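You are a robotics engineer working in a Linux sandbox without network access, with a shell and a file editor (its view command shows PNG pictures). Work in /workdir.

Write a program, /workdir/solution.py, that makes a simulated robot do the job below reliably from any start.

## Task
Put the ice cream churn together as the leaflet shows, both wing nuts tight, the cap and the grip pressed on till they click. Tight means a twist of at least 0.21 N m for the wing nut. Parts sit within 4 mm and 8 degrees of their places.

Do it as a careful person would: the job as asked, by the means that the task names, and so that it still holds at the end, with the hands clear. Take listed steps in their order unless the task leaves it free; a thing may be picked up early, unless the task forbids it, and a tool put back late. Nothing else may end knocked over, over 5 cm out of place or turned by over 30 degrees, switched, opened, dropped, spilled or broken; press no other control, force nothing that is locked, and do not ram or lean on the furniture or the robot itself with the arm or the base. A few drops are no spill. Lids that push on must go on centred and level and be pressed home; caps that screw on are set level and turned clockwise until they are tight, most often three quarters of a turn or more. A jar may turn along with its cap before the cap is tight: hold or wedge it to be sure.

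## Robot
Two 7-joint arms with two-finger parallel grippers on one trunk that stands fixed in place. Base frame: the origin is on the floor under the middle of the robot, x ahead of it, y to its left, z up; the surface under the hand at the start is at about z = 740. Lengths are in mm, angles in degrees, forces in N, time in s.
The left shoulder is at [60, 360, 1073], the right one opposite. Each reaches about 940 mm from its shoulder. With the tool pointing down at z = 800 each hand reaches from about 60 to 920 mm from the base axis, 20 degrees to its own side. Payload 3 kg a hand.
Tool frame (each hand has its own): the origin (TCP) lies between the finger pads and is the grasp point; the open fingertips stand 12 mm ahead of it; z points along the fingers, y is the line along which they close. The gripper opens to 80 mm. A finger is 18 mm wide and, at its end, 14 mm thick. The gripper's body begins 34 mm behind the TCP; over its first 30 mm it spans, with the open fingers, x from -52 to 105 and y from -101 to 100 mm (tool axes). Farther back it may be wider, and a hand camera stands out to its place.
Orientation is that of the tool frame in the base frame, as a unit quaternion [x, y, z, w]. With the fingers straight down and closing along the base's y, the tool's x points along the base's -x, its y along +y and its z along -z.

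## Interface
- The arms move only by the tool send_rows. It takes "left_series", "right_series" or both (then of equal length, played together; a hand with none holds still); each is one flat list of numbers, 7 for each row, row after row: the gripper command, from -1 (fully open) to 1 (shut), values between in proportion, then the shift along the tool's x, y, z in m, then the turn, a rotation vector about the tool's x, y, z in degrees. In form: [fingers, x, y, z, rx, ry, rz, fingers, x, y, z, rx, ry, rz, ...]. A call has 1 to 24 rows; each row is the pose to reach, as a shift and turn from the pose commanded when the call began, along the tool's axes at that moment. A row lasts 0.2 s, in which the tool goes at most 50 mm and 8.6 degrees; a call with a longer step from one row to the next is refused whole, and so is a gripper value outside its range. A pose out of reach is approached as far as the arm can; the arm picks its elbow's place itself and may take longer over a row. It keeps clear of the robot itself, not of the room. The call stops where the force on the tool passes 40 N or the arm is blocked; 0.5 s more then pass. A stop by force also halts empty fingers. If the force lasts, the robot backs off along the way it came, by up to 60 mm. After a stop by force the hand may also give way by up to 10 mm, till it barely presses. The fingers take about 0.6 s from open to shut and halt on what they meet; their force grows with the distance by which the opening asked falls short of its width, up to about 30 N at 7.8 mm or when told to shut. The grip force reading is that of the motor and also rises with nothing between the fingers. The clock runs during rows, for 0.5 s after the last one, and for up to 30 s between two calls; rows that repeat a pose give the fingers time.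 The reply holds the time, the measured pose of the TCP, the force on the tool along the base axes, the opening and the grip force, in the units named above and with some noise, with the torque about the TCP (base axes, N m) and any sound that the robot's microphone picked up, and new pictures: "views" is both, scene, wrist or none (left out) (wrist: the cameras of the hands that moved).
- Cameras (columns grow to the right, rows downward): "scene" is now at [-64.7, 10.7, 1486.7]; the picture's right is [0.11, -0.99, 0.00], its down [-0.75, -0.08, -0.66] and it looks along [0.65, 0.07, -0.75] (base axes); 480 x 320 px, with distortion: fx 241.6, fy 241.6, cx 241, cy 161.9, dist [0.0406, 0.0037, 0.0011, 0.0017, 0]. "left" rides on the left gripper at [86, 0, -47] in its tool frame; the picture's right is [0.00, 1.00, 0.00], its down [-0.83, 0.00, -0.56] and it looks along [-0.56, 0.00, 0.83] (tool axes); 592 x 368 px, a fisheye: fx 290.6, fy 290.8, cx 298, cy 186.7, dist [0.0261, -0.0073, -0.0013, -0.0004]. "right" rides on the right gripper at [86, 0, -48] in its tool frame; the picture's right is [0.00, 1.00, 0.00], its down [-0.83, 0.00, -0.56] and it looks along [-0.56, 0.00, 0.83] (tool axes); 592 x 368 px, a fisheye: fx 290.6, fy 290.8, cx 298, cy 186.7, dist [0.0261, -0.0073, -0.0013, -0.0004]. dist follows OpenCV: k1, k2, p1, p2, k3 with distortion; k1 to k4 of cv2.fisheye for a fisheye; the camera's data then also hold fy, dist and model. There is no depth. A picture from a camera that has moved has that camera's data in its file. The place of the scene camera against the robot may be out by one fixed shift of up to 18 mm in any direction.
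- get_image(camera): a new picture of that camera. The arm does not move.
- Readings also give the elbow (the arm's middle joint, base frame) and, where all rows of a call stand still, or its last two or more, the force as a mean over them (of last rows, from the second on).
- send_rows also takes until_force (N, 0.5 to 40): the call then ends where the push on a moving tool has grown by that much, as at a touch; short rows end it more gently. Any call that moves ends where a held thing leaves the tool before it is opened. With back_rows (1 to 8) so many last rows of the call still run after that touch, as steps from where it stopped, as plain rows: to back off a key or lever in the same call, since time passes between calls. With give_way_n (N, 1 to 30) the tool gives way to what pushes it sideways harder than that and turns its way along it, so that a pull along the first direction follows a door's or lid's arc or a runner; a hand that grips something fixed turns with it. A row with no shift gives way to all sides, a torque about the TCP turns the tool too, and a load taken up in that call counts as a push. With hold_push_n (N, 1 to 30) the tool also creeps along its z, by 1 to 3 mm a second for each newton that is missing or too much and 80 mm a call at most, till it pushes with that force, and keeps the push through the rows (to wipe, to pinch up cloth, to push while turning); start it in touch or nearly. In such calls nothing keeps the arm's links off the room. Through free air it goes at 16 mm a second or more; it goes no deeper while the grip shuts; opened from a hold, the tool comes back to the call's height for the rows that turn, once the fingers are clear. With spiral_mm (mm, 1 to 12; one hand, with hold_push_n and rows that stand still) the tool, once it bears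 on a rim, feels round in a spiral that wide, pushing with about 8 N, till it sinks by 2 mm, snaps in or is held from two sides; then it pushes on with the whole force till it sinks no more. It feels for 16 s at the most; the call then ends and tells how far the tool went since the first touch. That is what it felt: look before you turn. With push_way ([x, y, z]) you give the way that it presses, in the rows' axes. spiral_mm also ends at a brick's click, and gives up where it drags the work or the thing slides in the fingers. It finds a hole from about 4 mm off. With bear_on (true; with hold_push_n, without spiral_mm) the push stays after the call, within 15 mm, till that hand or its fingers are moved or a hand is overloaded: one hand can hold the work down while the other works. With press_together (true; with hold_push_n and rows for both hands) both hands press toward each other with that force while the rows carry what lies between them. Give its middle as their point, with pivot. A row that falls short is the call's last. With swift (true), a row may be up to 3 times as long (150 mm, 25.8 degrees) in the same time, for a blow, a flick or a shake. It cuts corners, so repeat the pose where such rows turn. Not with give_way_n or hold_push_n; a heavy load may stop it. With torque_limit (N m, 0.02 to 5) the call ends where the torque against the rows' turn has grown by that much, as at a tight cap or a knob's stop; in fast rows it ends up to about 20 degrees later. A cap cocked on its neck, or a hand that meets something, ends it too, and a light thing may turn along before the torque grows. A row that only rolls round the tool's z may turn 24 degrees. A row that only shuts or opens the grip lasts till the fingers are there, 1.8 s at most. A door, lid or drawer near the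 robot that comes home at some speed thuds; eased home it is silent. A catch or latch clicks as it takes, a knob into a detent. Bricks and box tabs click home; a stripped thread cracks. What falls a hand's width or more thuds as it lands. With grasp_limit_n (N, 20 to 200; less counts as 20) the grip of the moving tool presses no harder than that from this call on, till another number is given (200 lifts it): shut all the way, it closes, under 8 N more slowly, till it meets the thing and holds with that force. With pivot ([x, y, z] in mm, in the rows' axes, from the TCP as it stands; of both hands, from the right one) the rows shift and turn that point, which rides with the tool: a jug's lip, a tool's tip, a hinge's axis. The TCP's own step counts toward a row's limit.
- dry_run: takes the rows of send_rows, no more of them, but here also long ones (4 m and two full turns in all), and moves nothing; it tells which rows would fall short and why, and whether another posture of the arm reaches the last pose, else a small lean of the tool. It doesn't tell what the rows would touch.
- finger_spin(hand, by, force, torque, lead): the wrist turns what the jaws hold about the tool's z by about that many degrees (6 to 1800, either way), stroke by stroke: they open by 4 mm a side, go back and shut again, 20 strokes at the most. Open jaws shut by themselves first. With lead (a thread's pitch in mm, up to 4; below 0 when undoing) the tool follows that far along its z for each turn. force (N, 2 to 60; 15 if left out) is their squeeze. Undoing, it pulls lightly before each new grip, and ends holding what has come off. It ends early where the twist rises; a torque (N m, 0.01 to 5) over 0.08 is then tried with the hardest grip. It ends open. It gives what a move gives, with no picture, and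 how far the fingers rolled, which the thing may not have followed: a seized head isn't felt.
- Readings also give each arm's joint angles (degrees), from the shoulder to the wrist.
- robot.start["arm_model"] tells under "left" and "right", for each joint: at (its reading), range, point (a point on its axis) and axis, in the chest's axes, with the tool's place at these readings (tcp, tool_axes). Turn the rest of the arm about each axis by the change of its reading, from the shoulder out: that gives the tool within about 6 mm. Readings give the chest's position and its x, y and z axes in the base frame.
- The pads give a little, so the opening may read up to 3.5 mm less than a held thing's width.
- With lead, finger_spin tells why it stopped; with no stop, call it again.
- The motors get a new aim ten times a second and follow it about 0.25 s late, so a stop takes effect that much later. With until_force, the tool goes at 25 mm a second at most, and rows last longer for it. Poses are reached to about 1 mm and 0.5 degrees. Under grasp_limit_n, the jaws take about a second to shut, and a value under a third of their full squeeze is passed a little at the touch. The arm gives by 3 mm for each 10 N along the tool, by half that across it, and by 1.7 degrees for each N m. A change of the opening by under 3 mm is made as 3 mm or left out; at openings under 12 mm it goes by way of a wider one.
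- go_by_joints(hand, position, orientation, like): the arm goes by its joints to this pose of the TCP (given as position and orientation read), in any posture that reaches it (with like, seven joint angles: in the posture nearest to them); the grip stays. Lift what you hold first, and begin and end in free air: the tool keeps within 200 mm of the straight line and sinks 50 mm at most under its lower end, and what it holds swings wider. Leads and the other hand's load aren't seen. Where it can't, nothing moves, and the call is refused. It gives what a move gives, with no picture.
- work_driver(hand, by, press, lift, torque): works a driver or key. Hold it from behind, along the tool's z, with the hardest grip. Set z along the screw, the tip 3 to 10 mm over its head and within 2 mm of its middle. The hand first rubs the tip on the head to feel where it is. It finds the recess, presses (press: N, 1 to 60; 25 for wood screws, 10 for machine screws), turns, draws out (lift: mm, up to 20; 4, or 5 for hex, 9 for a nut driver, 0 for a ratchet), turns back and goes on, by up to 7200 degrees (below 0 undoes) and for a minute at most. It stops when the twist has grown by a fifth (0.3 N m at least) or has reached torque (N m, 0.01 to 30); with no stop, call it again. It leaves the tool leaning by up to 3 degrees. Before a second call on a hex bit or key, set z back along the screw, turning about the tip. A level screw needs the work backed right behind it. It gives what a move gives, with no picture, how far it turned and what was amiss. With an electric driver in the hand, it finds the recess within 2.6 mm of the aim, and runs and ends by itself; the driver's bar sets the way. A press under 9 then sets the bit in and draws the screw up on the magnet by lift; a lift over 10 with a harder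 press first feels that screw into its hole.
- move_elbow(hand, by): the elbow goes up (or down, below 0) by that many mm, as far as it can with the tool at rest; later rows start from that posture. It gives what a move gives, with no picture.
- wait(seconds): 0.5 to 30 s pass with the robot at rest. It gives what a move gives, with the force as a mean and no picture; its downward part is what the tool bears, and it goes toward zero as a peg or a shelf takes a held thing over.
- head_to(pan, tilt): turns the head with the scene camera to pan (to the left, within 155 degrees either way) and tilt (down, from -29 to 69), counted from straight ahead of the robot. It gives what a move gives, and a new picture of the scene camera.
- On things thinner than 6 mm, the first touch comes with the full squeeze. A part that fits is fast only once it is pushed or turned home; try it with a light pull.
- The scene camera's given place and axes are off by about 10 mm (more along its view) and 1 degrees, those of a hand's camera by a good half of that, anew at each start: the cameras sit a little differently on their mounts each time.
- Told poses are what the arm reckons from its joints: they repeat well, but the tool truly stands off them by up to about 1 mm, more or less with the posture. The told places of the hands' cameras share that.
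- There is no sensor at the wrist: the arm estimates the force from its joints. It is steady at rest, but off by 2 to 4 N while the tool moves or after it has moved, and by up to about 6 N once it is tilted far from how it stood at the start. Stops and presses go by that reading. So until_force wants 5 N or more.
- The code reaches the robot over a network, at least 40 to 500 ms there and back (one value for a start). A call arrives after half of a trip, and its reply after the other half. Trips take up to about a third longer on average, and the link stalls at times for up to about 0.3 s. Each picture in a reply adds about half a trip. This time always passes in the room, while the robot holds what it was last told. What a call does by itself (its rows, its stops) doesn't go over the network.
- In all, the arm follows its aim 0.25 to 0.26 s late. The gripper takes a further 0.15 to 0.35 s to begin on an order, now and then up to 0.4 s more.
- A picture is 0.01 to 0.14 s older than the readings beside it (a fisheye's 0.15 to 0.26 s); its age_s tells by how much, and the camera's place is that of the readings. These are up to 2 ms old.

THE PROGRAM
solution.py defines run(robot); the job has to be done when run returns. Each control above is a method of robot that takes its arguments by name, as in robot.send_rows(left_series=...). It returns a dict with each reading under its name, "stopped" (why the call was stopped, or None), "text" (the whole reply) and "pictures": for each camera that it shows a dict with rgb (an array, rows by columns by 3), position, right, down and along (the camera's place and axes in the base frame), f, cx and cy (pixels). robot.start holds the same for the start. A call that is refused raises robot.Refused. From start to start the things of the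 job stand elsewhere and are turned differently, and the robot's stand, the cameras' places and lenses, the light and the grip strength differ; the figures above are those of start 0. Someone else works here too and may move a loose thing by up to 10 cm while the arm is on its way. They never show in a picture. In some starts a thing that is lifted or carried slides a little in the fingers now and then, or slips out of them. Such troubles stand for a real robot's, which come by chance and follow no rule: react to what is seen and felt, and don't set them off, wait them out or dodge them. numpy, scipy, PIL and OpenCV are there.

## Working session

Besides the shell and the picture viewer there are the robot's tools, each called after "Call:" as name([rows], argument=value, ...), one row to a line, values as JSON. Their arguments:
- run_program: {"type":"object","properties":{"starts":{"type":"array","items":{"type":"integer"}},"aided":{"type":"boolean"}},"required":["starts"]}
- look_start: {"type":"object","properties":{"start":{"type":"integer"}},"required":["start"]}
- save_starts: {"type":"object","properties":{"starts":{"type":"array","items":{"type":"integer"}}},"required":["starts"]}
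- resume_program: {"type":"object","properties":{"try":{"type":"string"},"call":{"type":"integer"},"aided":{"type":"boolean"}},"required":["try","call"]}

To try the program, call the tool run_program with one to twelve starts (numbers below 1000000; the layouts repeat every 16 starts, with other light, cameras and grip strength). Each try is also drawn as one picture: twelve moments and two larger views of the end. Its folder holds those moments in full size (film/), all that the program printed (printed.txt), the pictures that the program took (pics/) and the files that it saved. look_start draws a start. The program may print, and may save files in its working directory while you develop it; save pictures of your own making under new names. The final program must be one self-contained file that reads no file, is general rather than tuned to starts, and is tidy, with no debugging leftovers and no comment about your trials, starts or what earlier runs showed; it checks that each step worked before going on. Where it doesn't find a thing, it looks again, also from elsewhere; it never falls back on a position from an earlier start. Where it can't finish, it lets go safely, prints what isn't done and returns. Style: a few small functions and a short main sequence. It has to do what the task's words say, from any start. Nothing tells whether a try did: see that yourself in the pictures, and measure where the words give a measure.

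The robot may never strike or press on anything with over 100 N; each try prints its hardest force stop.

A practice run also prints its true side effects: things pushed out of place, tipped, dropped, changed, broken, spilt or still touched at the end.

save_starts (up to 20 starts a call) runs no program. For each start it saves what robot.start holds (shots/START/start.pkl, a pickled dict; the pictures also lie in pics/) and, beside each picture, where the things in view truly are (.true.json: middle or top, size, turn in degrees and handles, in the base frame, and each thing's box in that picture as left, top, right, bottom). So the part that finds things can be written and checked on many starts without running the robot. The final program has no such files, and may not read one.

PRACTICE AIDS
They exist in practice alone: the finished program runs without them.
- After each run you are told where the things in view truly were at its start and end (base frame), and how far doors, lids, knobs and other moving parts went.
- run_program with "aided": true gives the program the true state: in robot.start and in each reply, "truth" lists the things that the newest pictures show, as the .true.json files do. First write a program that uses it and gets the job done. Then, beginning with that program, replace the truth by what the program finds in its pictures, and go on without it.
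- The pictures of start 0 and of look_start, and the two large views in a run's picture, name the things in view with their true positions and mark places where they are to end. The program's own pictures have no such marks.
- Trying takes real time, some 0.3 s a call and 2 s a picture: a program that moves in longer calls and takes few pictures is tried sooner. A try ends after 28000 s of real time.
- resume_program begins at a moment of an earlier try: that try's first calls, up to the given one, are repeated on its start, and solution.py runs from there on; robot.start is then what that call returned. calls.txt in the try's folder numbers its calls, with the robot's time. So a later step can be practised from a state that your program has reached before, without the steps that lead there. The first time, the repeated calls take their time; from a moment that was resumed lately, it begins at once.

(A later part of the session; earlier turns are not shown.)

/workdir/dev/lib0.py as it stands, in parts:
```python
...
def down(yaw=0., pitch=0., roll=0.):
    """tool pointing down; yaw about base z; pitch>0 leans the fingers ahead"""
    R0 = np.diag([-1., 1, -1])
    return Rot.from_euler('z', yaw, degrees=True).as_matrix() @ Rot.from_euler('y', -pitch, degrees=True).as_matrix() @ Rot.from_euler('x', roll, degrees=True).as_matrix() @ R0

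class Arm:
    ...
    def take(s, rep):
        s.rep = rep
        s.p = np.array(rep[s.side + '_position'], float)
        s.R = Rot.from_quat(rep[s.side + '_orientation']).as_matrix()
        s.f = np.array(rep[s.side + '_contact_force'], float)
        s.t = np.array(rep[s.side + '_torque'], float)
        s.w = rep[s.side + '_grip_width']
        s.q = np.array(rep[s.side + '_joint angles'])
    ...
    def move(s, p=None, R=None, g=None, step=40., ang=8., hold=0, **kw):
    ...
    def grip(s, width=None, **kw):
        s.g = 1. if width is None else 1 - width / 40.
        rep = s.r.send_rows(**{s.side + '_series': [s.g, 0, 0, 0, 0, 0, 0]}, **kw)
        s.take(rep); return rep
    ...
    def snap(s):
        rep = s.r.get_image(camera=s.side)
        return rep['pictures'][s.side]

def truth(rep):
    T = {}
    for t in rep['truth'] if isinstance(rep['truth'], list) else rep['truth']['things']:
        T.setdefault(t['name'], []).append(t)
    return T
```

View /tmp/a.png

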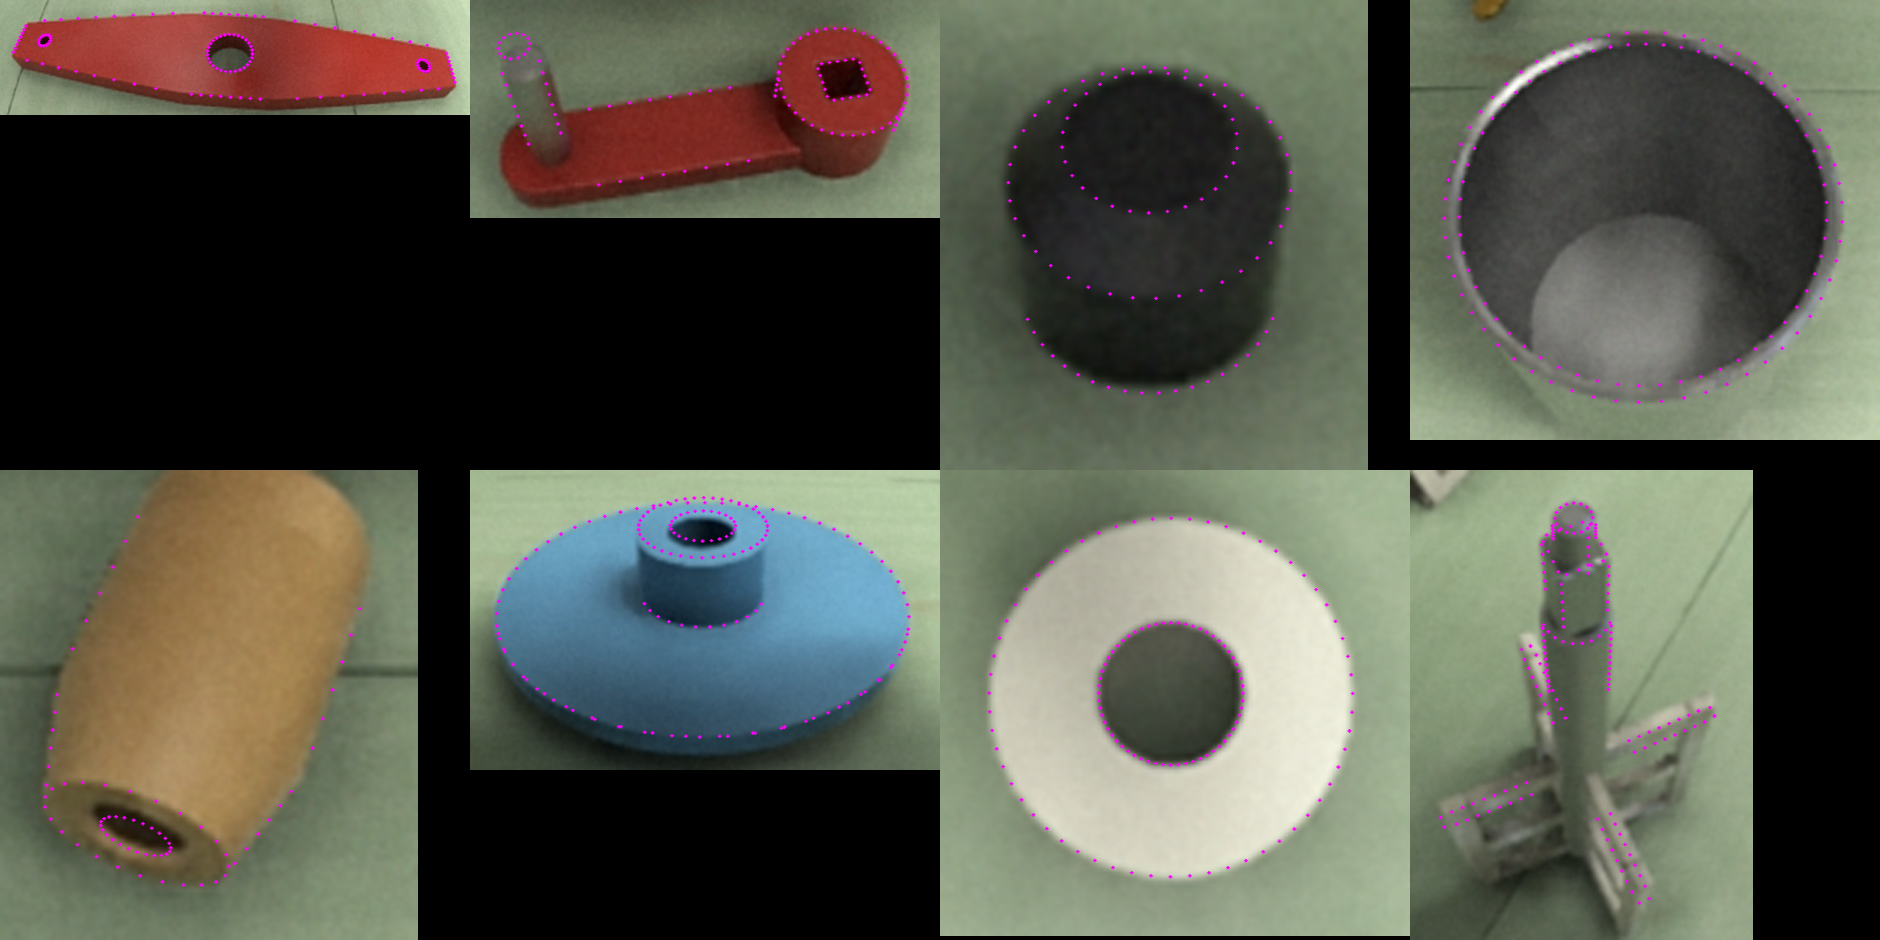

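```bash
cd /workdir/dev && cat > e4.py <<'EOF'
def st(A, tag=''):
    r = A.rep
    print(tag, 'p', A.p, 'f', A.f, 't', A.t, 'w', A.w, 'gf', r[A.side + '_grip_force'], 'stop', r['stopped'], {k: v for k, v in r.items() if k not in BASE and not k.startswith(('left_', 'right_', 'chest', 'head'))})
BASE = ('stopped', 'text', 'time_s', 'pictures', 'truth')
def tr(robot, name, cam='left'):
    T = truth(robot.get_image(camera=cam))
    print('   truth', [(t['name'], t['centre'], t['yaw'], t['tilt']) for n in name for t in T.get(n, [])]); return T
def go(A, p, R=None, **kw):
    A.move(p, R, **kw); A.move(p, R, hold=1)
def u(a): return np.array([math.cos(math.radians(a)), math.sin(math.radians(a)), 0])
def run(robot):
    np.set_printoptions(precision=2, suppress=True)
    T = truth(robot.start)
    L = Arm(robot, 'left'); Rr = Arm(robot, 'right')
    Rr.move([450, -420, 1100], down())
    tub = np.array(T['churn tub'][0]['centre'], float); ty = T['churn tub'][0]['yaw']
    # positioning test
    p = np.array([600, 300, 1000.])
    for k in range(4):
        L.move(p, down(), hold=1); st(L, 'settle')
    for k in range(4):
        L.move(p + [0.3, -0.3, 0], down(), hold=1); st(L, 'settle .3')
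    # can
    c = np.array(T['cream can'][0]['centre'], float)
    L.grip(30)
    g = c + 38.7 * u(90)
    go(L, [g[0], g[1], 900], down()); L.snap()
    go(L, [g[0], g[1], 840], down()); st(L, 'at can')
    L.grip(); st(L, 'shut'); tr(robot, ['cream can'])
    L.move([g[0], g[1], 1030]); st(L, 'lift'); tr(robot, ['cream can'])
    g = tub + 38.7 * u(90)
    go(L, [g[0], g[1], 1030], down())
    go(L, [g[0], g[1], 875], down()); tr(robot, ['cream can'])
    L.move([g[0], g[1], 845], step=5, until_force=6); st(L, 'down'); tr(robot, ['cream can'])
    L.grip(20); L.move([g[0], g[1], 1000]); tr(robot, ['cream can'])
    # dasher
    c = np.array(T['churn dasher'][0]['centre'], float); y = (T['churn dasher'][0]['yaw'] + 45) % 90 - 45
    L.grip(40)
    go(L, [c[0], c[1], 1000], down(y))
    go(L, [c[0], c[1], 893], down(y)); L.snap()
    L.grip(); st(L, 'shut'); tr(robot, ['churn dasher'])
    L.move([c[0], c[1], 1080]); st(L, 'lift'); tr(robot, ['churn dasher'])
    y = (ty + 45) % 90 - 45
    go(L, [tub[0], tub[1], 1080], down(y))
    go(L, [tub[0], tub[1], 1025], down(y)); tr(robot, ['churn dasher', 'cream can'])
    L.move([tub[0], tub[1], 900], step=5, until_force=6); st(L, 'down'); tr(robot, ['churn dasher', 'cream can'])
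    L.grip(40); L.move([tub[0], tub[1], 1000]); tr(robot, ['churn dasher'])
    # lid
    c = np.array(T['can lid'][0]['centre'], float)
    L.grip(60)
    go(L, [c[0], c[1], 1000], down())
    go(L, [c[0], c[1], 830], down()); T2 = tr(robot, ['can lid']); c = np.array(T2['can lid'][0]['centre'], float)
    go(L, [c[0], c[1], 763], down()); L.snap()
    L.grip(); st(L, 'shut'); tr(robot, ['can lid'])
    L.move([c[0], c[1], 1000]); st(L, 'lift'); tr(robot, ['can lid'])
    go(L, [tub[0], tub[1], 1000], down(40))
    go(L, [tub[0], tub[1], 955], down(40)); tr(robot, ['churn dasher', 'can lid'])
    L.move([tub[0], tub[1], 865], step=5, until_force=6); st(L, 'down'); tr(robot, ['churn dasher', 'can lid', 'cream can'])
    print(L.rep['text'])
EOF
cat lib0.py e4.py > ../solution.py
```

```text
(no output)
```

Call:
run_program(starts=[0], aided=true)

```text
start 0: the program ran to its end; ended at 76 s after 70 calls; force stops 3, the hardest at 40 N; side effects: none; picture: runs/006_start0/film.png
truly, at the start (base frame, mm): churn tub middle [581.0, 138.0, 822.0], turned -175.0 degrees; cream can middle [766.0, 237.0, 792.0], turned 77.0 degrees; churn dasher middle [804.0, 447.0, 824.0], turned 100.0 degrees; can lid middle [521.0, 292.0, 752.0], turned -179.0 degrees; churn yoke middle [448.0, -64.0, 746.0], turned 175.0 degrees; bearing bush middle [465.0, 409.0, 750.0], turned -143.0 degrees; churn crank middle [624.0, -41.0, 759.0], turned 174.0 degrees; wing nut middle [777.0, 139.0, 746.0], turned -74.0 degrees; wing nut middle [475.0, -147.0, 746.0], turned 52.0 degrees; shaft cap middle [664.0, -198.0, 748.0], turned 162.0 degrees; crank grip middle [757.0, -4.0, 752.0], turned -120.0 degrees
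truly, at the end (base frame, mm): churn tub middle [581.0, 138.0, 822.0], turned -175.0 degrees; cream can middle [581.0, 139.0, 806.0], turned 77.0 degrees; churn dasher middle [581.0, 139.0, 842.0], turned 95.0 degrees; can lid middle [521.0, 292.0, 752.0], turned -179.0 degrees; churn yoke middle [448.0, -64.0, 746.0], turned 175.0 degrees; bearing bush middle [465.0, 409.0, 750.0], turned -143.0 degrees; churn crank middle [624.0, -41.0, 759.0], turned 174.0 degrees; wing nut middle [777.0, 139.0, 746.0], turned -74.0 degrees; wing nut middle [475.0, -147.0, 746.0], turned 52.0 degrees; shaft cap middle [664.0, -198.0, 748.0], turned 162.0 degrees; crank grip middle [757.0, -4.0, 752.0], turned -120.0 degrees; leaflet middle [928.0, 63.0, 873.0], turned -90.0 degrees
 pose is now the measured one
shut p [525.1 290.9 824.9] f [-2.2 -0.2  1.4] t [0.   0.07 0.03] w 0.0 gf 23.2 stop None {"left joints allow a turn about the tool's z of": [260.0, -160.0], 'stops so far': '3, the hardest at 40 N'}
   truth [('can lid', [521.0, 292.0, 752.0], -179.0, 0)]
lift p [ 520.9  292.  1000. ] f [-0.6  0.5  1.4] t [-0.03  0.16 -0.06] w 0.0 gf 23.4 stop None {"left joints allow a turn about the tool's z of": [210.0, -120.0], 'stops so far': '3, the hardest at 40 N'}
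   truth [('can lid', [521.0, 292.0, 752.0], -179.0, 0)]
   truth [('churn dasher', [581.0, 139.0, 842.0], 95.0, 0), ('can lid', [521.0, 292.0, 752.0], -179.0, 0)]
STOPPED stopped in row 6 (left hand): the force on the tool changed by as much as was asked; the commanded pose now lies on the row's line, as far along as the tool got
down p [581.2 137.3 938.4] f [-0.3  0.   1.1] t [-0.02  0.11 -0.12] w 0.0 gf 23.3 stop stopped in row 6 (left hand): the force on the tool changed by as much as was asked; the commanded pose now lies on the row's line, as far along as the tool got {"left joints allow a turn about the tool's z of": [310.0, -50.0], 'stops so far': '3, the hardest at 40 N', 'stopped in row 6 (left hand)': "the force on the tool changed by as much as was asked; the commanded pose now lies on the row's line, as far along as the tool got"}
   truth [('churn dasher', [581.0, 139.0, 842.0], 95.0, 0), ('can lid', [521.0, 292.0, 752.0], -179.0, 0), ('cream can', [581.0, 139.0, 806.0], 77.0, 0)]
time_s: 75.6
left_position: [581.2, 137.3, 938.4]
left_orientation: [-0.342, 0.94, 0.002, 0.001]
left_contact_force: [-0.3, 0.0, 1.1]
left_torque: [-0.02, 0.11, -0.12]
left_grip_width: 0.0
left_grip_force: 23.3
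left_joint angles: [9.0, 13.5, 14.5, 122.5, -5.2, 44.6, 66.8]
left_elbow: [205.9, 316.0, 1362.1]
right_position: [450.2, -419.9, 1100.3]
right_orientation: [0.001, 1.0, 0.0, 0.0]
right_contact_force: [-0.5, -0.7, 1.8]
right_torque: [0.17, -0.09, 0.13]
right_grip_width: 80.1
right_grip_force: 0.0
right_joint angles: [-0.9, -28.5, -7.0, 142.6, -3.7, 65.8, -5.5]
right_elbow: [-18.9, -368.9, 1390.1]
left joints allow a turn about the tool's z of: [310.0, -50.0]
chest position: [0.0, -0.1, 1072.9]
chest axes: [[1.0, 0.0, 0.0], [0.0, 1.0, 0.0], [0.0, 0.0, 1.0]]
head pan, tilt: [6.1, 48.9]
stops so far: 3, the hardest at 40 N
stopped in row 6 (left hand): the force on the tool changed by as much as was asked; the commanded pose now lies on the row's line, as far along as the tool got
```

```bash
cd /workdir; cat $(ls -d runs/* | tail -1)/printed.txt | cut -c1-250
```

```text
settle p [ 599.8  300.2 1000.1] f [-3.  -0.9  0.9] t [ 0.03 -0.23 -0.08] w 80.1 gf 0.1 stop None {"left joints allow a turn about the tool's z of": [210.0, -110.0]}
settle p [ 599.7  300.1 1000.4] f [-3.  -1.   0.9] t [ 0.03 -0.24 -0.09] w 80.1 gf 0.1 stop None {"left joints allow a turn about the tool's z of": [210.0, -110.0]}
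settle p [599.6 300.  999.5] f [-2.8 -0.2  1.5] t [-0.07 -0.22 -0.02] w 80.1 gf 0.2 stop None {"left joints allow a turn about the tool's z of": [210.0, -110.0]}
settle p [600.7 300.4 999.4] f [-2.9 -0.9  3.1] t [ 0.02 -0.25 -0.07] w 80.1 gf 0.0 stop None {"left joints allow a turn about the tool's z of": [210.0, -110.0]}
settle .3 p [ 600.8  299.3 1000.5] f [-2.1 -1.1  2.7] t [-0.03 -0.17 -0.13] w 80.1 gf 0.1 stop None {"left joints allow a turn about the tool's z of": [210.0, -110.0]}
settle .3 p [ 599.7  299.2 1000.5] f [-1.9 -2.2  2.6] t [ 0.2  -0.14 -0.15] w 80.1 gf 0.0 stop None {"left joints allow a turn about the tool's z of": [210.0, -110.0]}
settle .3 p [600.7 300.4 999.5] f [-2.3 -1.   0.7] t [ 0.08 -0.14 -0.15] w 80.1 gf 0.0 stop None {"left joints allow a turn about the tool's z of": [210.0, -110.0]}
settle .3 p [ 599.6  299.1 1000.5] f [-1.3 -0.5  0.2] t [ 0.1  -0.04 -0.14] w 80.1 gf 0.0 stop None {"left joints allow a turn about the tool's z of": [210.0, -110.0]}
at can p [765.8 275.7 839.9] f [-1.2 -0.4  1.8] t [ 0.09 -0.1   0.02] w 29.9 gf 0.2 stop None {"left joints allow a turn about the tool's z of": [240.0, -130.0]}
shut p [765.8 275.5 839.9] f [-1.1 -1.   2.2] t [ 0.05 -0.11  0.02] w 3.6 gf 30.5 stop None {"left joints allow a turn about the tool's z of": [240.0, -130.0]}
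   truth [('cream can', [766.0, 237.0, 793.0], 77.0, 0)]
lift p [ 766.1  276.4 1029.4] f [-1.1  0.7 -4.5] t [ 0.04 -0.02  0.04] w 3.6 gf 29.8 stop None {"left joints allow a turn about the tool's z of": [230.0, -120.0]}
   truth [('cream can', [765.0, 239.0, 982.0], 77.0, 0)]
   truth [('cream can', [580.0, 138.0, 827.0], 77.0, 0)]
STOPPED stopped in row 6 (left hand): the force on the tool changed by as much as was asked; the commanded pose now lies on the row's line, as far along as the tool got
down p [582.2 176.7 854.2] f [-2.6  0.1  0.5] t [ 0.17 -0.11  0.05] w 3.6 gf 30.2 stop stopped in row 6 (left hand): the force on the tool changed by as much as was asked; the commanded pose now lies on the row's line, as far along as the tool got {"
   truth [('cream can', [582.0, 139.0, 807.0], 77.0, 0)]
   truth [('cream can', [581.0, 139.0, 806.0], 77.0, 0)]
shut p [803.9 447.1 892.5] f [-2.7 -0.8  0.7] t [ 0.03 -0.24  0.17] w 10.9 gf 29.3 stop None {"left joints allow a turn about the tool's z of": [230.0, -130.0]}
   truth [('churn dasher', [804.0, 447.0, 824.0], 100.0, 0)]
lift p [ 803.7  447.4 1079.6] f [-2.8  0.6 -1.9] t [-0.09 -0.31 -0.15] w 10.9 gf 30.0 stop None {"left joints allow a turn about the tool's z of": [220.0, -120.0]}
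   truth [('churn dasher', [805.0, 448.0, 1012.0], 100.0, 0)]
   truth [('churn dasher', [581.0, 138.0, 957.0], 95.0, 1), ('cream can', [581.0, 139.0, 806.0], 77.0, 0)]
STOPPED stopped in row 2 (left hand): the force on the tool changed by as much as was asked; the commanded pose now lies on the row's line, as far along as the tool got
down p [581.6 138.3 910.5] f [-3.5  0.5  2.3] t [ 0.14 -0.21  0.07] w 10.9 gf 30.1 stop stopped in row 2 (left hand): the force on the tool changed by as much as was asked; the commanded pose now lies on the row's line, as far along as the tool got {
   truth [('churn dasher', [581.0, 139.0, 842.0], 95.0, 1), ('cream can', [581.0, 139.0, 806.0], 77.0, 0)]
   truth [('churn dasher', [581.0, 139.0, 842.0], 95.0, 0)]
STOPPED stopped in row 5 (left hand): the force on the tool passed its limit at 40 N (the readings are from after the stop); the commanded pose is now the measured one
   truth [('can lid', [521.0, 292.0, 752.0], -179.0, 0)]
STOPPED stopped in row 2 (left hand): the force on the tool passed its limit at 40 N (the readings are from after the stop); the commanded pose is now the measured one
STOPPED stopped in row 2 (left hand): the force on the tool passed its limit at 40 N (the readings are from after the stop); the commanded pose is now the measured one
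shut p [525.1 290.9 824.9] f [-2.2 -0.2  1.4] t [0.   0.07 0.03] w 0.0 gf 23.2 stop None {"left joints allow a turn about the tool's z of": [260.0, -160.0], 'stops so far': '3, the hardest at 40 N'}
   truth [('can lid', [521.0, 292.0, 752.0], -179.0, 0)]
lift p [ 520.9  292.  1000. ] f [-0.6  0.5  1.4] t [-0.03  0.16 -0.06] w 0.0 gf 23.4 stop None {"left joints allow a turn about the tool's z of": [210.0, -120.0], 'stops so far': '3, the hardest at 40 N'}
   truth [('can lid', [521.0, 292.0, 752.0], -179.0, 0)]
   truth [('churn dasher', [581.0, 139.0, 842.0], 95.0, 0), ('can lid', [521.0, 292.0, 752.0], -179.0, 0)]
STOPPED stopped in row 6 (left hand): the force on the tool changed by as much as was asked; the commanded pose now lies on the row's line, as far along as the tool got
down p [581.2 137.3 938.4] f [-0.3  0.   1.1] t [-0.02  0.11 -0.12] w 0.0 gf 23.3 stop stopped in row 6 (left hand): the force on the tool changed by as much as was asked; the commanded pose now lies on the row's line, as far along as the tool got {"
   truth [('churn dasher', [581.0, 139.0, 842.0], 95.0, 0), ('can lid', [521.0, 292.0, 752.0], -179.0, 0), ('cream can', [581.0, 139.0, 806.0], 77.0, 0)]
time_s: 75.6
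left_position: [581.2, 137.3, 938.4]
left_orientation: [-0.342, 0.94, 0.002, 0.001]
left_contact_force: [-0.3, 0.0, 1.1]
left_torque: [-0.02, 0.11, -0.12]
left_grip_width: 0.0
left_grip_force: 23.3
left_joint angles: [9.0, 13.5, 14.5, 122.5, -5.2, 44.6, 66.8]
left_elbow: [205.9, 316.0, 1362.1]
right_position: [450.2, -419.9, 1100.3]
right_orientation: [0.001, 1.0, 0.0, 0.0]
right_contact_force: [-0.5, -0.7, 1.8]
right_torque: [0.17, -0.09, 0.13]
right_grip_width: 80.1
right_grip_force: 0.0
right_joint angles: [-0.9, -28.5, -7.0, 142.6, -3.7, 65.8, -5.5]
right_elbow: [-18.9, -368.9, 1390.1]
left joints allow a turn about the tool's z of: [310.0, -50.0]
chest position: [0.0, -0.1, 1072.9]
chest axes: [[1.0, 0.0, 0.0], [0.0, 1.0, 0.0], [0.0, 0.0, 1.0]]
head pan, tilt: [6.1, 48.9]
stops so far: 3, the hardest at 40 N
stopped in row 6 (left hand): the force on the tool changed by as much as was asked; the commanded pose now lies on the row's line, as far along as the tool got
```

```bash
cd /workdir/dev && cat > e5.py <<'EOF'
def run(robot):
    np.set_printoptions(precision=2, suppress=True)
    L = Arm(robot, 'left')
    R0 = down()
    cmd = L.p.copy()
    def send(path, **kw):
        nonlocal cmd
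        rows = []
        for p in path: rows += [-1.] + list(R0.T @ (np.array(p) - cmd) / 1000) + [0, 0, 0]
        L.take(robot.send_rows(left_series=[float(x) for x in rows], **kw)); cmd = np.array(path[-1], float)
        return L.p - cmd
    def lin(p, n): return [cmd + (np.array(p) - cmd) * (i + 1) / n for i in range(n)]
    rng = np.random.default_rng(0)
    for t in range(4):
        p = np.array([600, 150, 1000.]) + rng.uniform(-40, 40, 3)
        print('move', send(lin(p, 6)))
        for k in range(3):
            L.take(robot.wait(seconds=0.6)); print('  wait', L.p - cmd)
        print('  still rows', send([cmd] * 3))
        print('  down 10', send(lin(cmd - [0, 0, 10], 3)))
        print('  down 3', send(lin(cmd - [0, 0, 3], 3)))
        for a in (1.5, 0.8):
            c = cmd.copy()
            print('  dither', a, send([c + a * (1 - i / 10) * np.array([math.cos(i * 2.1), math.sin(i * 2.1), math.cos(i * 3.14)]) for i in range(11)]))
        for k in range(6): print('  step x .25', send([cmd + [.25, 0, 0]]), L.p)
EOF
cat lib0.py e5.py > ../solution.py
```

```text
(no output)
```

Call:
run_program(starts=[0])

```text
start 0: the program ran to its end; ended at 78 s after 60 calls; force stops 0; side effects: none; picture: runs/007_start0/film.png
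truly, at the start (base frame, mm): churn tub middle [581.0, 138.0, 822.0], turned -175.0 degrees; cream can middle [766.0, 237.0, 792.0], turned 77.0 degrees; churn dasher middle [804.0, 447.0, 824.0], turned 100.0 degrees; can lid middle [521.0, 292.0, 752.0], turned -179.0 degrees; churn yoke middle [448.0, -64.0, 746.0], turned 175.0 degrees; bearing bush middle [465.0, 409.0, 750.0], turned -143.0 degrees; churn crank middle [624.0, -41.0, 759.0], turned 174.0 degrees; wing nut middle [777.0, 139.0, 746.0], turned -74.0 degrees; wing nut middle [475.0, -147.0, 746.0], turned 52.0 degrees; shaft cap middle [664.0, -198.0, 748.0], turned 162.0 degrees; crank grip middle [757.0, -4.0, 752.0], turned -120.0 degrees
truly, at the end (base frame, mm): churn tub middle [581.0, 138.0, 822.0], turned -175.0 degrees; cream can middle [766.0, 237.0, 792.0], turned 77.0 degrees; churn dasher middle [804.0, 447.0, 824.0], turned 100.0 degrees; can lid middle [521.0, 292.0, 752.0], turned -179.0 degrees; churn yoke middle [448.0, -64.0, 746.0], turned 175.0 degrees; bearing bush middle [465.0, 409.0, 750.0], turned -143.0 degrees; churn crank middle [624.0, -41.0, 759.0], turned 174.0 degrees; wing nut middle [777.0, 139.0, 746.0], turned -74.0 degrees; wing nut middle [475.0, -147.0, 746.0], turned 52.0 degrees; shaft cap middle [664.0, -198.0, 748.0], turned 162.0 degrees; crank grip middle [757.0, -4.0, 752.0], turned -120.0 degrees; leaflet middle [928.0, 63.0, 873.0], turned -90.0 degrees
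move [-0.06  0.42  0.52]
  wait [0.04 0.42 0.22]
  wait [0.04 0.42 0.32]
  wait [0.04 0.42 0.22]
  still rows [0.04 0.42 0.22]
  down 10 [ 0.14  0.22 -0.18]
  down 3 [0.14 0.22 0.42]
  dither 1.5 [-0.26  0.12  0.62]
  dither 0.8 [-0.06  0.12  0.32]
  step x .25 [-0.31  0.22  0.32] [610.9 131.8 950.6]
  step x .25 [-0.56  0.22  0.32] [610.9 131.8 950.6]
  step x .25 [0.19 0.42 0.22] [611.9 132.  950.5]
  step x .25 [-0.06  0.32  0.22] [611.9 131.9 950.5]
  step x .25 [-0.31  0.32  0.22] [611.9 131.9 950.5]
  step x .25 [-0.56  0.32  0.22] [611.9 131.9 950.5]
move [-0.22  0.54 -0.62]
  wait [-0.02  0.54 -0.02]
  wait [-0.02  0.54 -0.02]
  wait [-0.02  0.54 -0.02]
  still rows [-0.02  0.54 -0.02]
  down 10 [-0.22  0.44  0.48]
  down 3 [-0.22  0.44 -0.02]
  dither 1.5 [-0.42 -0.16 -0.02]
  dither 0.8 [-0.42 -0.06 -0.02]
  step x .25 [-0.67 -0.16 -0.02] [ 560.9  174.9 1020. ]
  step x .25 [-0.92 -0.06 -0.02] [ 560.9  175.  1020. ]
  step x .25 [-1.17 -0.16 -0.02] [ 560.9  174.9 1020. ]
  step x .25 [-0.12  0.04  0.18] [ 562.2  175.1 1020.2]
  step x .25 [-0.47  0.04  0.18] [ 562.1  175.1 1020.2]
  step x .25 [-0.72  0.04  0.18] [ 562.1  175.1 1020.2]
move [-0.73 -0.16 -0.09]
  wait [-0.63  0.24  0.01]
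  wait [-0.63  0.24  0.01]
  wait [-0.63  0.24  0.01]
  still rows [-0.63  0.24  0.01]
  down 10 [-0.63  0.34 -0.29]
  down 3 [-0.53  0.24  0.01]
  dither 1.5 [-0.73 -0.16  0.01]
  dither 0.8 [-0.73  0.14  0.01]
  step x .25 [-0.98  0.14  0.01] [607.8 168.5 990.5]
  step x .25 [-1.23  0.14  0.01] [607.8 168.5 990.5]
  step x .25 [-0.58  0.24 -0.09] [608.7 168.6 990.4]
  step x .25 [-0.83  0.14  0.01] [608.7 168.5 990.5]
  step x .25 [-1.08  0.14  0.01] [608.7 168.5 990.5]
  step x .25 [-1.33  0.14  0.01] [608.7 168.5 990.5]
move [-0.51  1.03 -0.02]
  wait [-0.71  0.83  0.18]
  wait [-0.71  0.83  0.18]
  wait [-0.71  0.83  0.18]
  still rows [-0.71  0.83  0.18]
  down 10 [-0.51  0.63 -0.12]
  down 3 [-1.01  0.63 -0.02]
  dither 1.5 [-1.01  0.13 -0.12]
  dither 0.8 [-0.81  0.43 -0.02]
  step x .25 [-1.06  0.43 -0.02] [634.  175.7 947.2]
  step x .25 [-1.31  0.43 -0.02] [634.  175.7 947.2]
  step x .25 [-1.56  0.43 -0.02] [634.  175.7 947.2]
  step x .25 [-0.91  0.53  0.08] [634.9 175.8 947.3]
  step x .25 [-1.26  0.53  0.18] [634.8 175.8 947.4]
  step x .25 [-1.51  0.53  0.18] [634.8 175.8 947.4]
```

```bash
cd /workdir; cat $(ls -d runs/* | tail -1)/printed.txt | cut -c1-250 | head -32
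```

```text
move [-0.06  0.42  0.52]
  wait [0.04 0.42 0.22]
  wait [0.04 0.42 0.32]
  wait [0.04 0.42 0.22]
  still rows [0.04 0.42 0.22]
  down 10 [ 0.14  0.22 -0.18]
  down 3 [0.14 0.22 0.42]
  dither 1.5 [-0.26  0.12  0.62]
  dither 0.8 [-0.06  0.12  0.32]
  step x .25 [-0.31  0.22  0.32] [610.9 131.8 950.6]
  step x .25 [-0.56  0.22  0.32] [610.9 131.8 950.6]
  step x .25 [0.19 0.42 0.22] [611.9 132.  950.5]
  step x .25 [-0.06  0.32  0.22] [611.9 131.9 950.5]
  step x .25 [-0.31  0.32  0.22] [611.9 131.9 950.5]
  step x .25 [-0.56  0.32  0.22] [611.9 131.9 950.5]
move [-0.22  0.54 -0.62]
  wait [-0.02  0.54 -0.02]
  wait [-0.02  0.54 -0.02]
  wait [-0.02  0.54 -0.02]
  still rows [-0.02  0.54 -0.02]
  down 10 [-0.22  0.44  0.48]
  down 3 [-0.22  0.44 -0.02]
  dither 1.5 [-0.42 -0.16 -0.02]
  dither 0.8 [-0.42 -0.06 -0.02]
  step x .25 [-0.67 -0.16 -0.02] [ 560.9  174.9 1020. ]
  step x .25 [-0.92 -0.06 -0.02] [ 560.9  175.  1020. ]
  step x .25 [-1.17 -0.16 -0.02] [ 560.9  174.9 1020. ]
  step x .25 [-0.12  0.04  0.18] [ 562.2  175.1 1020.2]
  step x .25 [-0.47  0.04  0.18] [ 562.1  175.1 1020.2]
  step x .25 [-0.72  0.04  0.18] [ 562.1  175.1 1020.2]
move [-0.73 -0.16 -0.09]
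  wait [-0.63  0.24  0.01]
```

```bash
cd /workdir/dev
mkdir -p src && cat > src/a_geometry.py <<'EOF'
"""Puts the ice cream churn together as its leaflet shows.

Each part is found with the hand cameras, measured by fitting a model of its edges, measured again
in the fingers, and lowered onto a seat that was measured with the same camera.
Lengths are in mm, angles in degrees, forces in N. A pose is a 4 x 4 matrix.
"""
import itertools
import math

import cv2
import numpy as np
from scipy.spatial.transform import Rotation

TABLE = 740.0
UP = np.array([0.0, 0.0, 1.0])


class Failed(Exception):
    """A step did not work."""


# ---------------------------------------------------------------- poses

def pose(x=0.0, y=0.0, z=0.0, yaw=0.0):
    c, s = math.cos(math.radians(yaw)), math.sin(math.radians(yaw))
    return np.array([[c, -s, 0, x], [s, c, 0, y], [0, 0, 1, z], [0, 0, 0, 1.0]])


def turn(vector):
    """A rotation about the origin, from a rotation vector in degrees."""
    T = np.eye(4)
    T[:3, :3] = cv2.Rodrigues(np.radians(np.asarray(vector, float)))[0]
    return T


def turn_of(T):
    return Rotation.from_matrix(T[:3, :3]).as_rotvec(degrees=True)


def inverse(T):
    out = np.eye(4)
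    out[:3, :3] = T[:3, :3].T
    out[:3, 3] = -T[:3, :3].T @ T[:3, 3]
    return out


def apply(T, points):
    return np.asarray(points, float) @ T[:3, :3].T + T[:3, 3]


def raised(T, dz):
    return pose(z=dz) @ T


def tool_at(x, y, z, yaw=0.0, pitch=0.0):
    """The tool pointing down. At yaw 0 its camera is on the robot's side; pitch lowers the camera."""
    return pose(x, y, z, yaw) @ turn([0, 180 - pitch, 0])


def yaw_pitch(T):
    """The yaw and pitch of a tool pose."""
    yaw = math.degrees(math.atan2(-T[0, 1], T[1, 1]))
    return yaw, math.degrees(math.atan2(T[:3, 2] @ heading(yaw), -T[2, 2]))


def heading(yaw):
    return pose(yaw=yaw)[:3, 0]


def bearing(v):
    return math.degrees(math.atan2(v[1], v[0]))


def wrap(angle, period=360.0):
    return (angle + period / 2) % period - period / 2


def lean(T):
    """The angle between a pose's z and the vertical."""
    return math.degrees(math.acos(np.clip(T[2, 2], -1, 1)))


def apart(A, B):
    """The horizontal distance between two poses."""
    return float(np.hypot(*(A[:2, 3] - B[:2, 3])))


EOF
cat > src/b_arm.py <<'EOF'
# ---------------------------------------------------------------- the arms

class Chain:
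    """The joints of one arm."""

    def __init__(self, start, side):
        model = start["arm_model"][side]
        chest = np.array(start["chest position"])
        self.at = np.array(model["at"])
        self.low, self.high = np.array(model["range"]).T
        self.points = np.array(model["point"]) + chest
        self.axes = np.array([a / np.linalg.norm(a) for a in np.array(model["axis"])])
        self.tool = np.eye(4)
        self.tool[:3, :3] = Rotation.from_matrix(np.array(model["tool_axes"]).T).as_matrix()
        self.tool[:3, 3] = np.array(model["tcp"]) + chest
        self.shoulder = self.points[0]
        self.sign = 1 if side == "left" else -1

    def forward(self, q):
        """The tool's pose, and each joint's point and axis."""
        R, t = np.eye(3), np.zeros(3)
        points, axes = np.empty((7, 3)), np.empty((7, 3))
        for i, angle in enumerate(np.radians(q - self.at)):
            points[i], axes[i] = R @ self.points[i] + t, R @ self.axes[i]
            R = R @ cv2.Rodrigues(self.axes[i] * angle)[0]
            t = points[i] - R @ self.points[i]
        T = np.eye(4)
        T[:3, :3], T[:3, 3] = R, t
        return T @ self.tool, points, axes

    def twist(self, T):
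        """The tool's yaw against the arm's plane, counted the way the last joint can get there."""
        yaw = self.sign * (yaw_pitch(T)[0] - bearing(T[:3, 3] - self.shoulder))
        return wrap(yaw + 45) - 45

    def yaw(self, T):
        return self.sign * self.twist(T) + bearing(T[:3, 3] - self.shoulder)

    def solve(self, T):
        """Joint angles with the elbow up for a tool pose, or None."""
        azimuth = bearing(T[:3, 3] - self.shoulder)
        q = np.array([-self.sign * azimuth, 25, 0, 110, 0, 45, self.twist(T)])
        middle, half = (self.high + self.low) / 2, (self.high - self.low) / 2
        for _ in range(30):
            now, points, axes = self.forward(q)
            error = np.r_[(T[:3, 3] - now[:3, 3]) / 300, cv2.Rodrigues(T[:3, :3] @ now[:3, :3].T)[0].ravel()]
            size = np.linalg.norm(error)
            if size < 0.003:
                return q
            J = np.r_[np.cross(axes, now[:3, 3] - points).T / 300, axes.T]
            ease = np.maximum(1 - ((q - middle) / half) ** 6, 0.02) * [1, 1, 0.3, 1, 1, 1, 1]
            step = ease * (J.T @ np.linalg.solve((J * ease) @ J.T + 1e-3 * np.eye(6), error * min(1, 0.4 / size)))
            q = np.clip(q + np.degrees(step), self.low, self.high)
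        return None

    def slack(self, q):
        """How many degrees the posture keeps from a joint's end and from the stretched elbow."""
        return float(min((q - self.low).min(), (self.high - q).min(), q[3] - 30))

    def balls(self, q):
        """Centres of balls, 62 mm in radius, that cover the wrist and the forearm."""
        T, points, axes = self.forward(q)
        fore = points[4] + np.linspace(0, 0.7, 5)[:, None] * (points[3] - points[4])
        return np.r_[fore, [points[4] + s * 40 * axes[5] for s in (-1, 1)], apply(T, [[0, 0, -165], [0, 0, -230]])]


class Hand:
    """One arm with its gripper and camera."""

    def __init__(self, robot, side):
        self.robot, self.side = robot, side
        self.chain = Chain(robot.start, side)
        self.mount = np.zeros(6)
        self.load = None
        self.read(robot.start)
        self.fingers = float(np.clip(1 - self.width / 40, -1, 1))

    def read(self, reply):
        self.reply = reply
        self.pose = np.eye(4)
        self.pose[:3, :3] = Rotation.from_quat(reply[self.side + "_orientation"]).as_matrix()
        self.pose[:3, 3] = reply[self.side + "_position"]
        self.force = np.array(reply[self.side + "_contact_force"], float)
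        self.width = reply[self.side + "_grip_width"]
        self.joints = np.array(reply[self.side + "_joint angles"], float)
        return reply

    def series(self, poses):
        rows = []
        for T in poses:
            step = inverse(self.pose) @ T
            rows += [self.fingers, *(step[:3, 3] / 1000), *turn_of(step)]
        return {self.side + "_series": [float(v) for v in rows]}

    def send(self, poses, **options):
        """One call with a row for each pose. Returns why it stopped, or None."""
        return self.read(self.robot.send_rows(**self.series(poses), **options))["stopped"]

    def follow(self, waypoints, step=40.0, angle=7.5, **options):
        """Goes through the waypoints in straight lines. Returns why it stopped, or None."""
        rows = []
        for A, B in zip([self.pose] + waypoints[:-1], waypoints):
            shift, rotation = B[:3, 3] - A[:3, 3], turn_of(inverse(A) @ B)
            n = max(1, math.ceil(max(np.linalg.norm(shift) / step, np.linalg.norm(rotation) / angle)))
            rows += [pose(*(shift * k / n)) @ A @ turn(rotation * k / n) for k in range(1, n + 1)]
        while rows:
            n = 24 if np.linalg.norm(turn_of(inverse(self.pose) @ rows[min(23, len(rows) - 1)])) < 150 else 12
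            stopped = self.send(rows[:n], **options)
            if stopped:
                return stopped
            rows = rows[n:]
        return None

    def move(self, T, **options):
        return self.follow([T], **options)

    def open(self, width=80.0):
        self.fingers = 1 - width / 40
        self.send([self.pose])

    def shut(self):
        self.open(0.0)

    def look(self):
        return View(self.robot.get_image(camera=self.side)["pictures"][self.side], self)


EOF
cat > e6.py <<'EOF'
import pickle
class View:
    def __init__(s, pic, hand): s.d = dict(pic=pic, pose=hand.pose.copy(), width=hand.width, side=hand.side, q=hand.joints)
def run(robot):
    np.set_printoptions(precision=1, suppress=True)
    H = [Hand(robot, 'left'), Hand(robot, 'right')]
    tub = [t for t in robot.start['truth'] if t['name'] == 'churn tub'][0]['centre']
    out = dict(truth=robot.start['truth'], over=[], cal=[])
    park = lambda h: tool_at(330, h.chain.sign * 480, 1120)
    for h in H: h.move(park(h))
    for h in H:
        for y in (350, 100):
            T = tool_at(570, h.chain.sign * y, 1100, 0, -20)
            h.follow([T, T]); out['over'].append(h.look().d)
        s = h.chain.shoulder; d = np.array(tub)[:2] - s[:2]; az = bearing(d); far = np.linalg.norm(d)
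        for dyaw, z, pitch in ((0, 985, 0), (-70, 1000, -5), (70, 1000, -5), (0, 1010, 15), (0, 1000, -20)):
            for back in range(0, 400, 20):
                c = np.array([tub[0], tub[1], z]) - back * heading(az)
                yaw = az + dyaw * (1 - min(back, 200) / 400)
                T = tool_at(*(c - heading(yaw) * pitch * 3.0), yaw, pitch)
                q = h.chain.solve(T)
                if q is not None and h.chain.slack(q) > 20: break
            mid = tool_at(*((h.pose[:3, 3] + T[:3, 3]) / 2), (h.chain.yaw(h.pose) + h.chain.yaw(T)) / 2)
            st = h.follow([mid, T, T]); out['cal'].append(h.look().d)
            print(h.side, back, st, q, h.joints, h.pose[:3, 3] - T[:3, 3])
        h.move(raised(h.pose, 60)); h.move(park(h)); print(h.joints)
    out['truth'] = robot.get_image(camera='scene')['truth']
    pickle.dump(out, open('over.pkl', 'wb'))
EOF
cat src/a_geometry.py src/b_arm.py e6.py > ../solution.py; cat > t_ik.py <<'EOF'
import pickle, time
exec(open('src/a_geometry.py').read()); exec(open('src/b_arm.py').read())
np.set_printoptions(precision=1, suppress=True)
d = pickle.load(open('../shots/4/start.pkl', 'rb'))
o = pickle.load(open('../runs/005_start4/g.pkl', 'rb'))
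C = {s: Chain(d, s) for s in ('left', 'right')}
for side, pic, p, R, q in o['cal'][::3]:
    T = np.eye(4); T[:3, :3] = R; T[:3, 3] = p
    t = time.time(); s = C[side].solve(T)
    print(side, C[side].forward(q)[0][:3, 3] - p, q, s, np.round(yaw_pitch(T)), round(time.time() - t, 4))
print(tool_at(0,0,0,0,25)[:3,:3], yaw_pitch(tool_at(0,0,0,130,-25)))
EOF
python3 t_ik.py
```

```text
left [ 0.1 -0.5  1.1] [ 25.4  12.8   9.6 109.7  -2.5  57.5  36.2] [ 34.3  12.7   0.  109.8   0.1  57.4  34.4] [ 0. -0.] 0.0032
left [ 0.3  0.3 -0.1] [ 28.4  12.5   6.2 110.2  -1.3  57.1  80.4] [ 34.2  12.4   0.1 110.2   0.3  57.1  79.3] [45. -0.] 0.002
left [-0.1  0.   0.4] [ 58.9   1.9 -19.5 131.  -15.   36.3  50.7] [ 41.6   1.9  -2.2 130.9 -15.8  36.4  51.2] [-0. 15.] 0.0022
left [0.8 0.2 0.2] [ 53.9   9.5 -21.  102.8   3.6  68.2  31.8] [ 34.3   8.8   0.  103.    0.   68.   34.2] [-0.  0.] 0.0021
right [-0.3 -0.3 -0.5] [ 69.3  19.5 -35.7 104.6  13.3  60.  118.5] [ 67.2  19.  -33.3 104.7  12.3  59.7 119. ] [-90.  -0.] 0.0065
right [-0.5 -0.  -0.8] [ 46.1  39.4 -21.   74.7  22.6  87.2  22.3] [30.2 37.5  1.7 75.3  9.7 84.7 29.2] [  0. -20.] 0.0028
right [ 0.6 -0.2  0.7] [ 58.8  12.5 -28.6 114.8   7.3  54.6  26.1] [ 31.6  11.1  -0.  114.9  -0.1  54.3  31.2] [ 0. -0.] 0.0022
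[[-0.9  0.   0.4]
 [ 0.   1.   0. ]
 [-0.4  0.  -0.9]] (130.0, -24.999999999999993)
```

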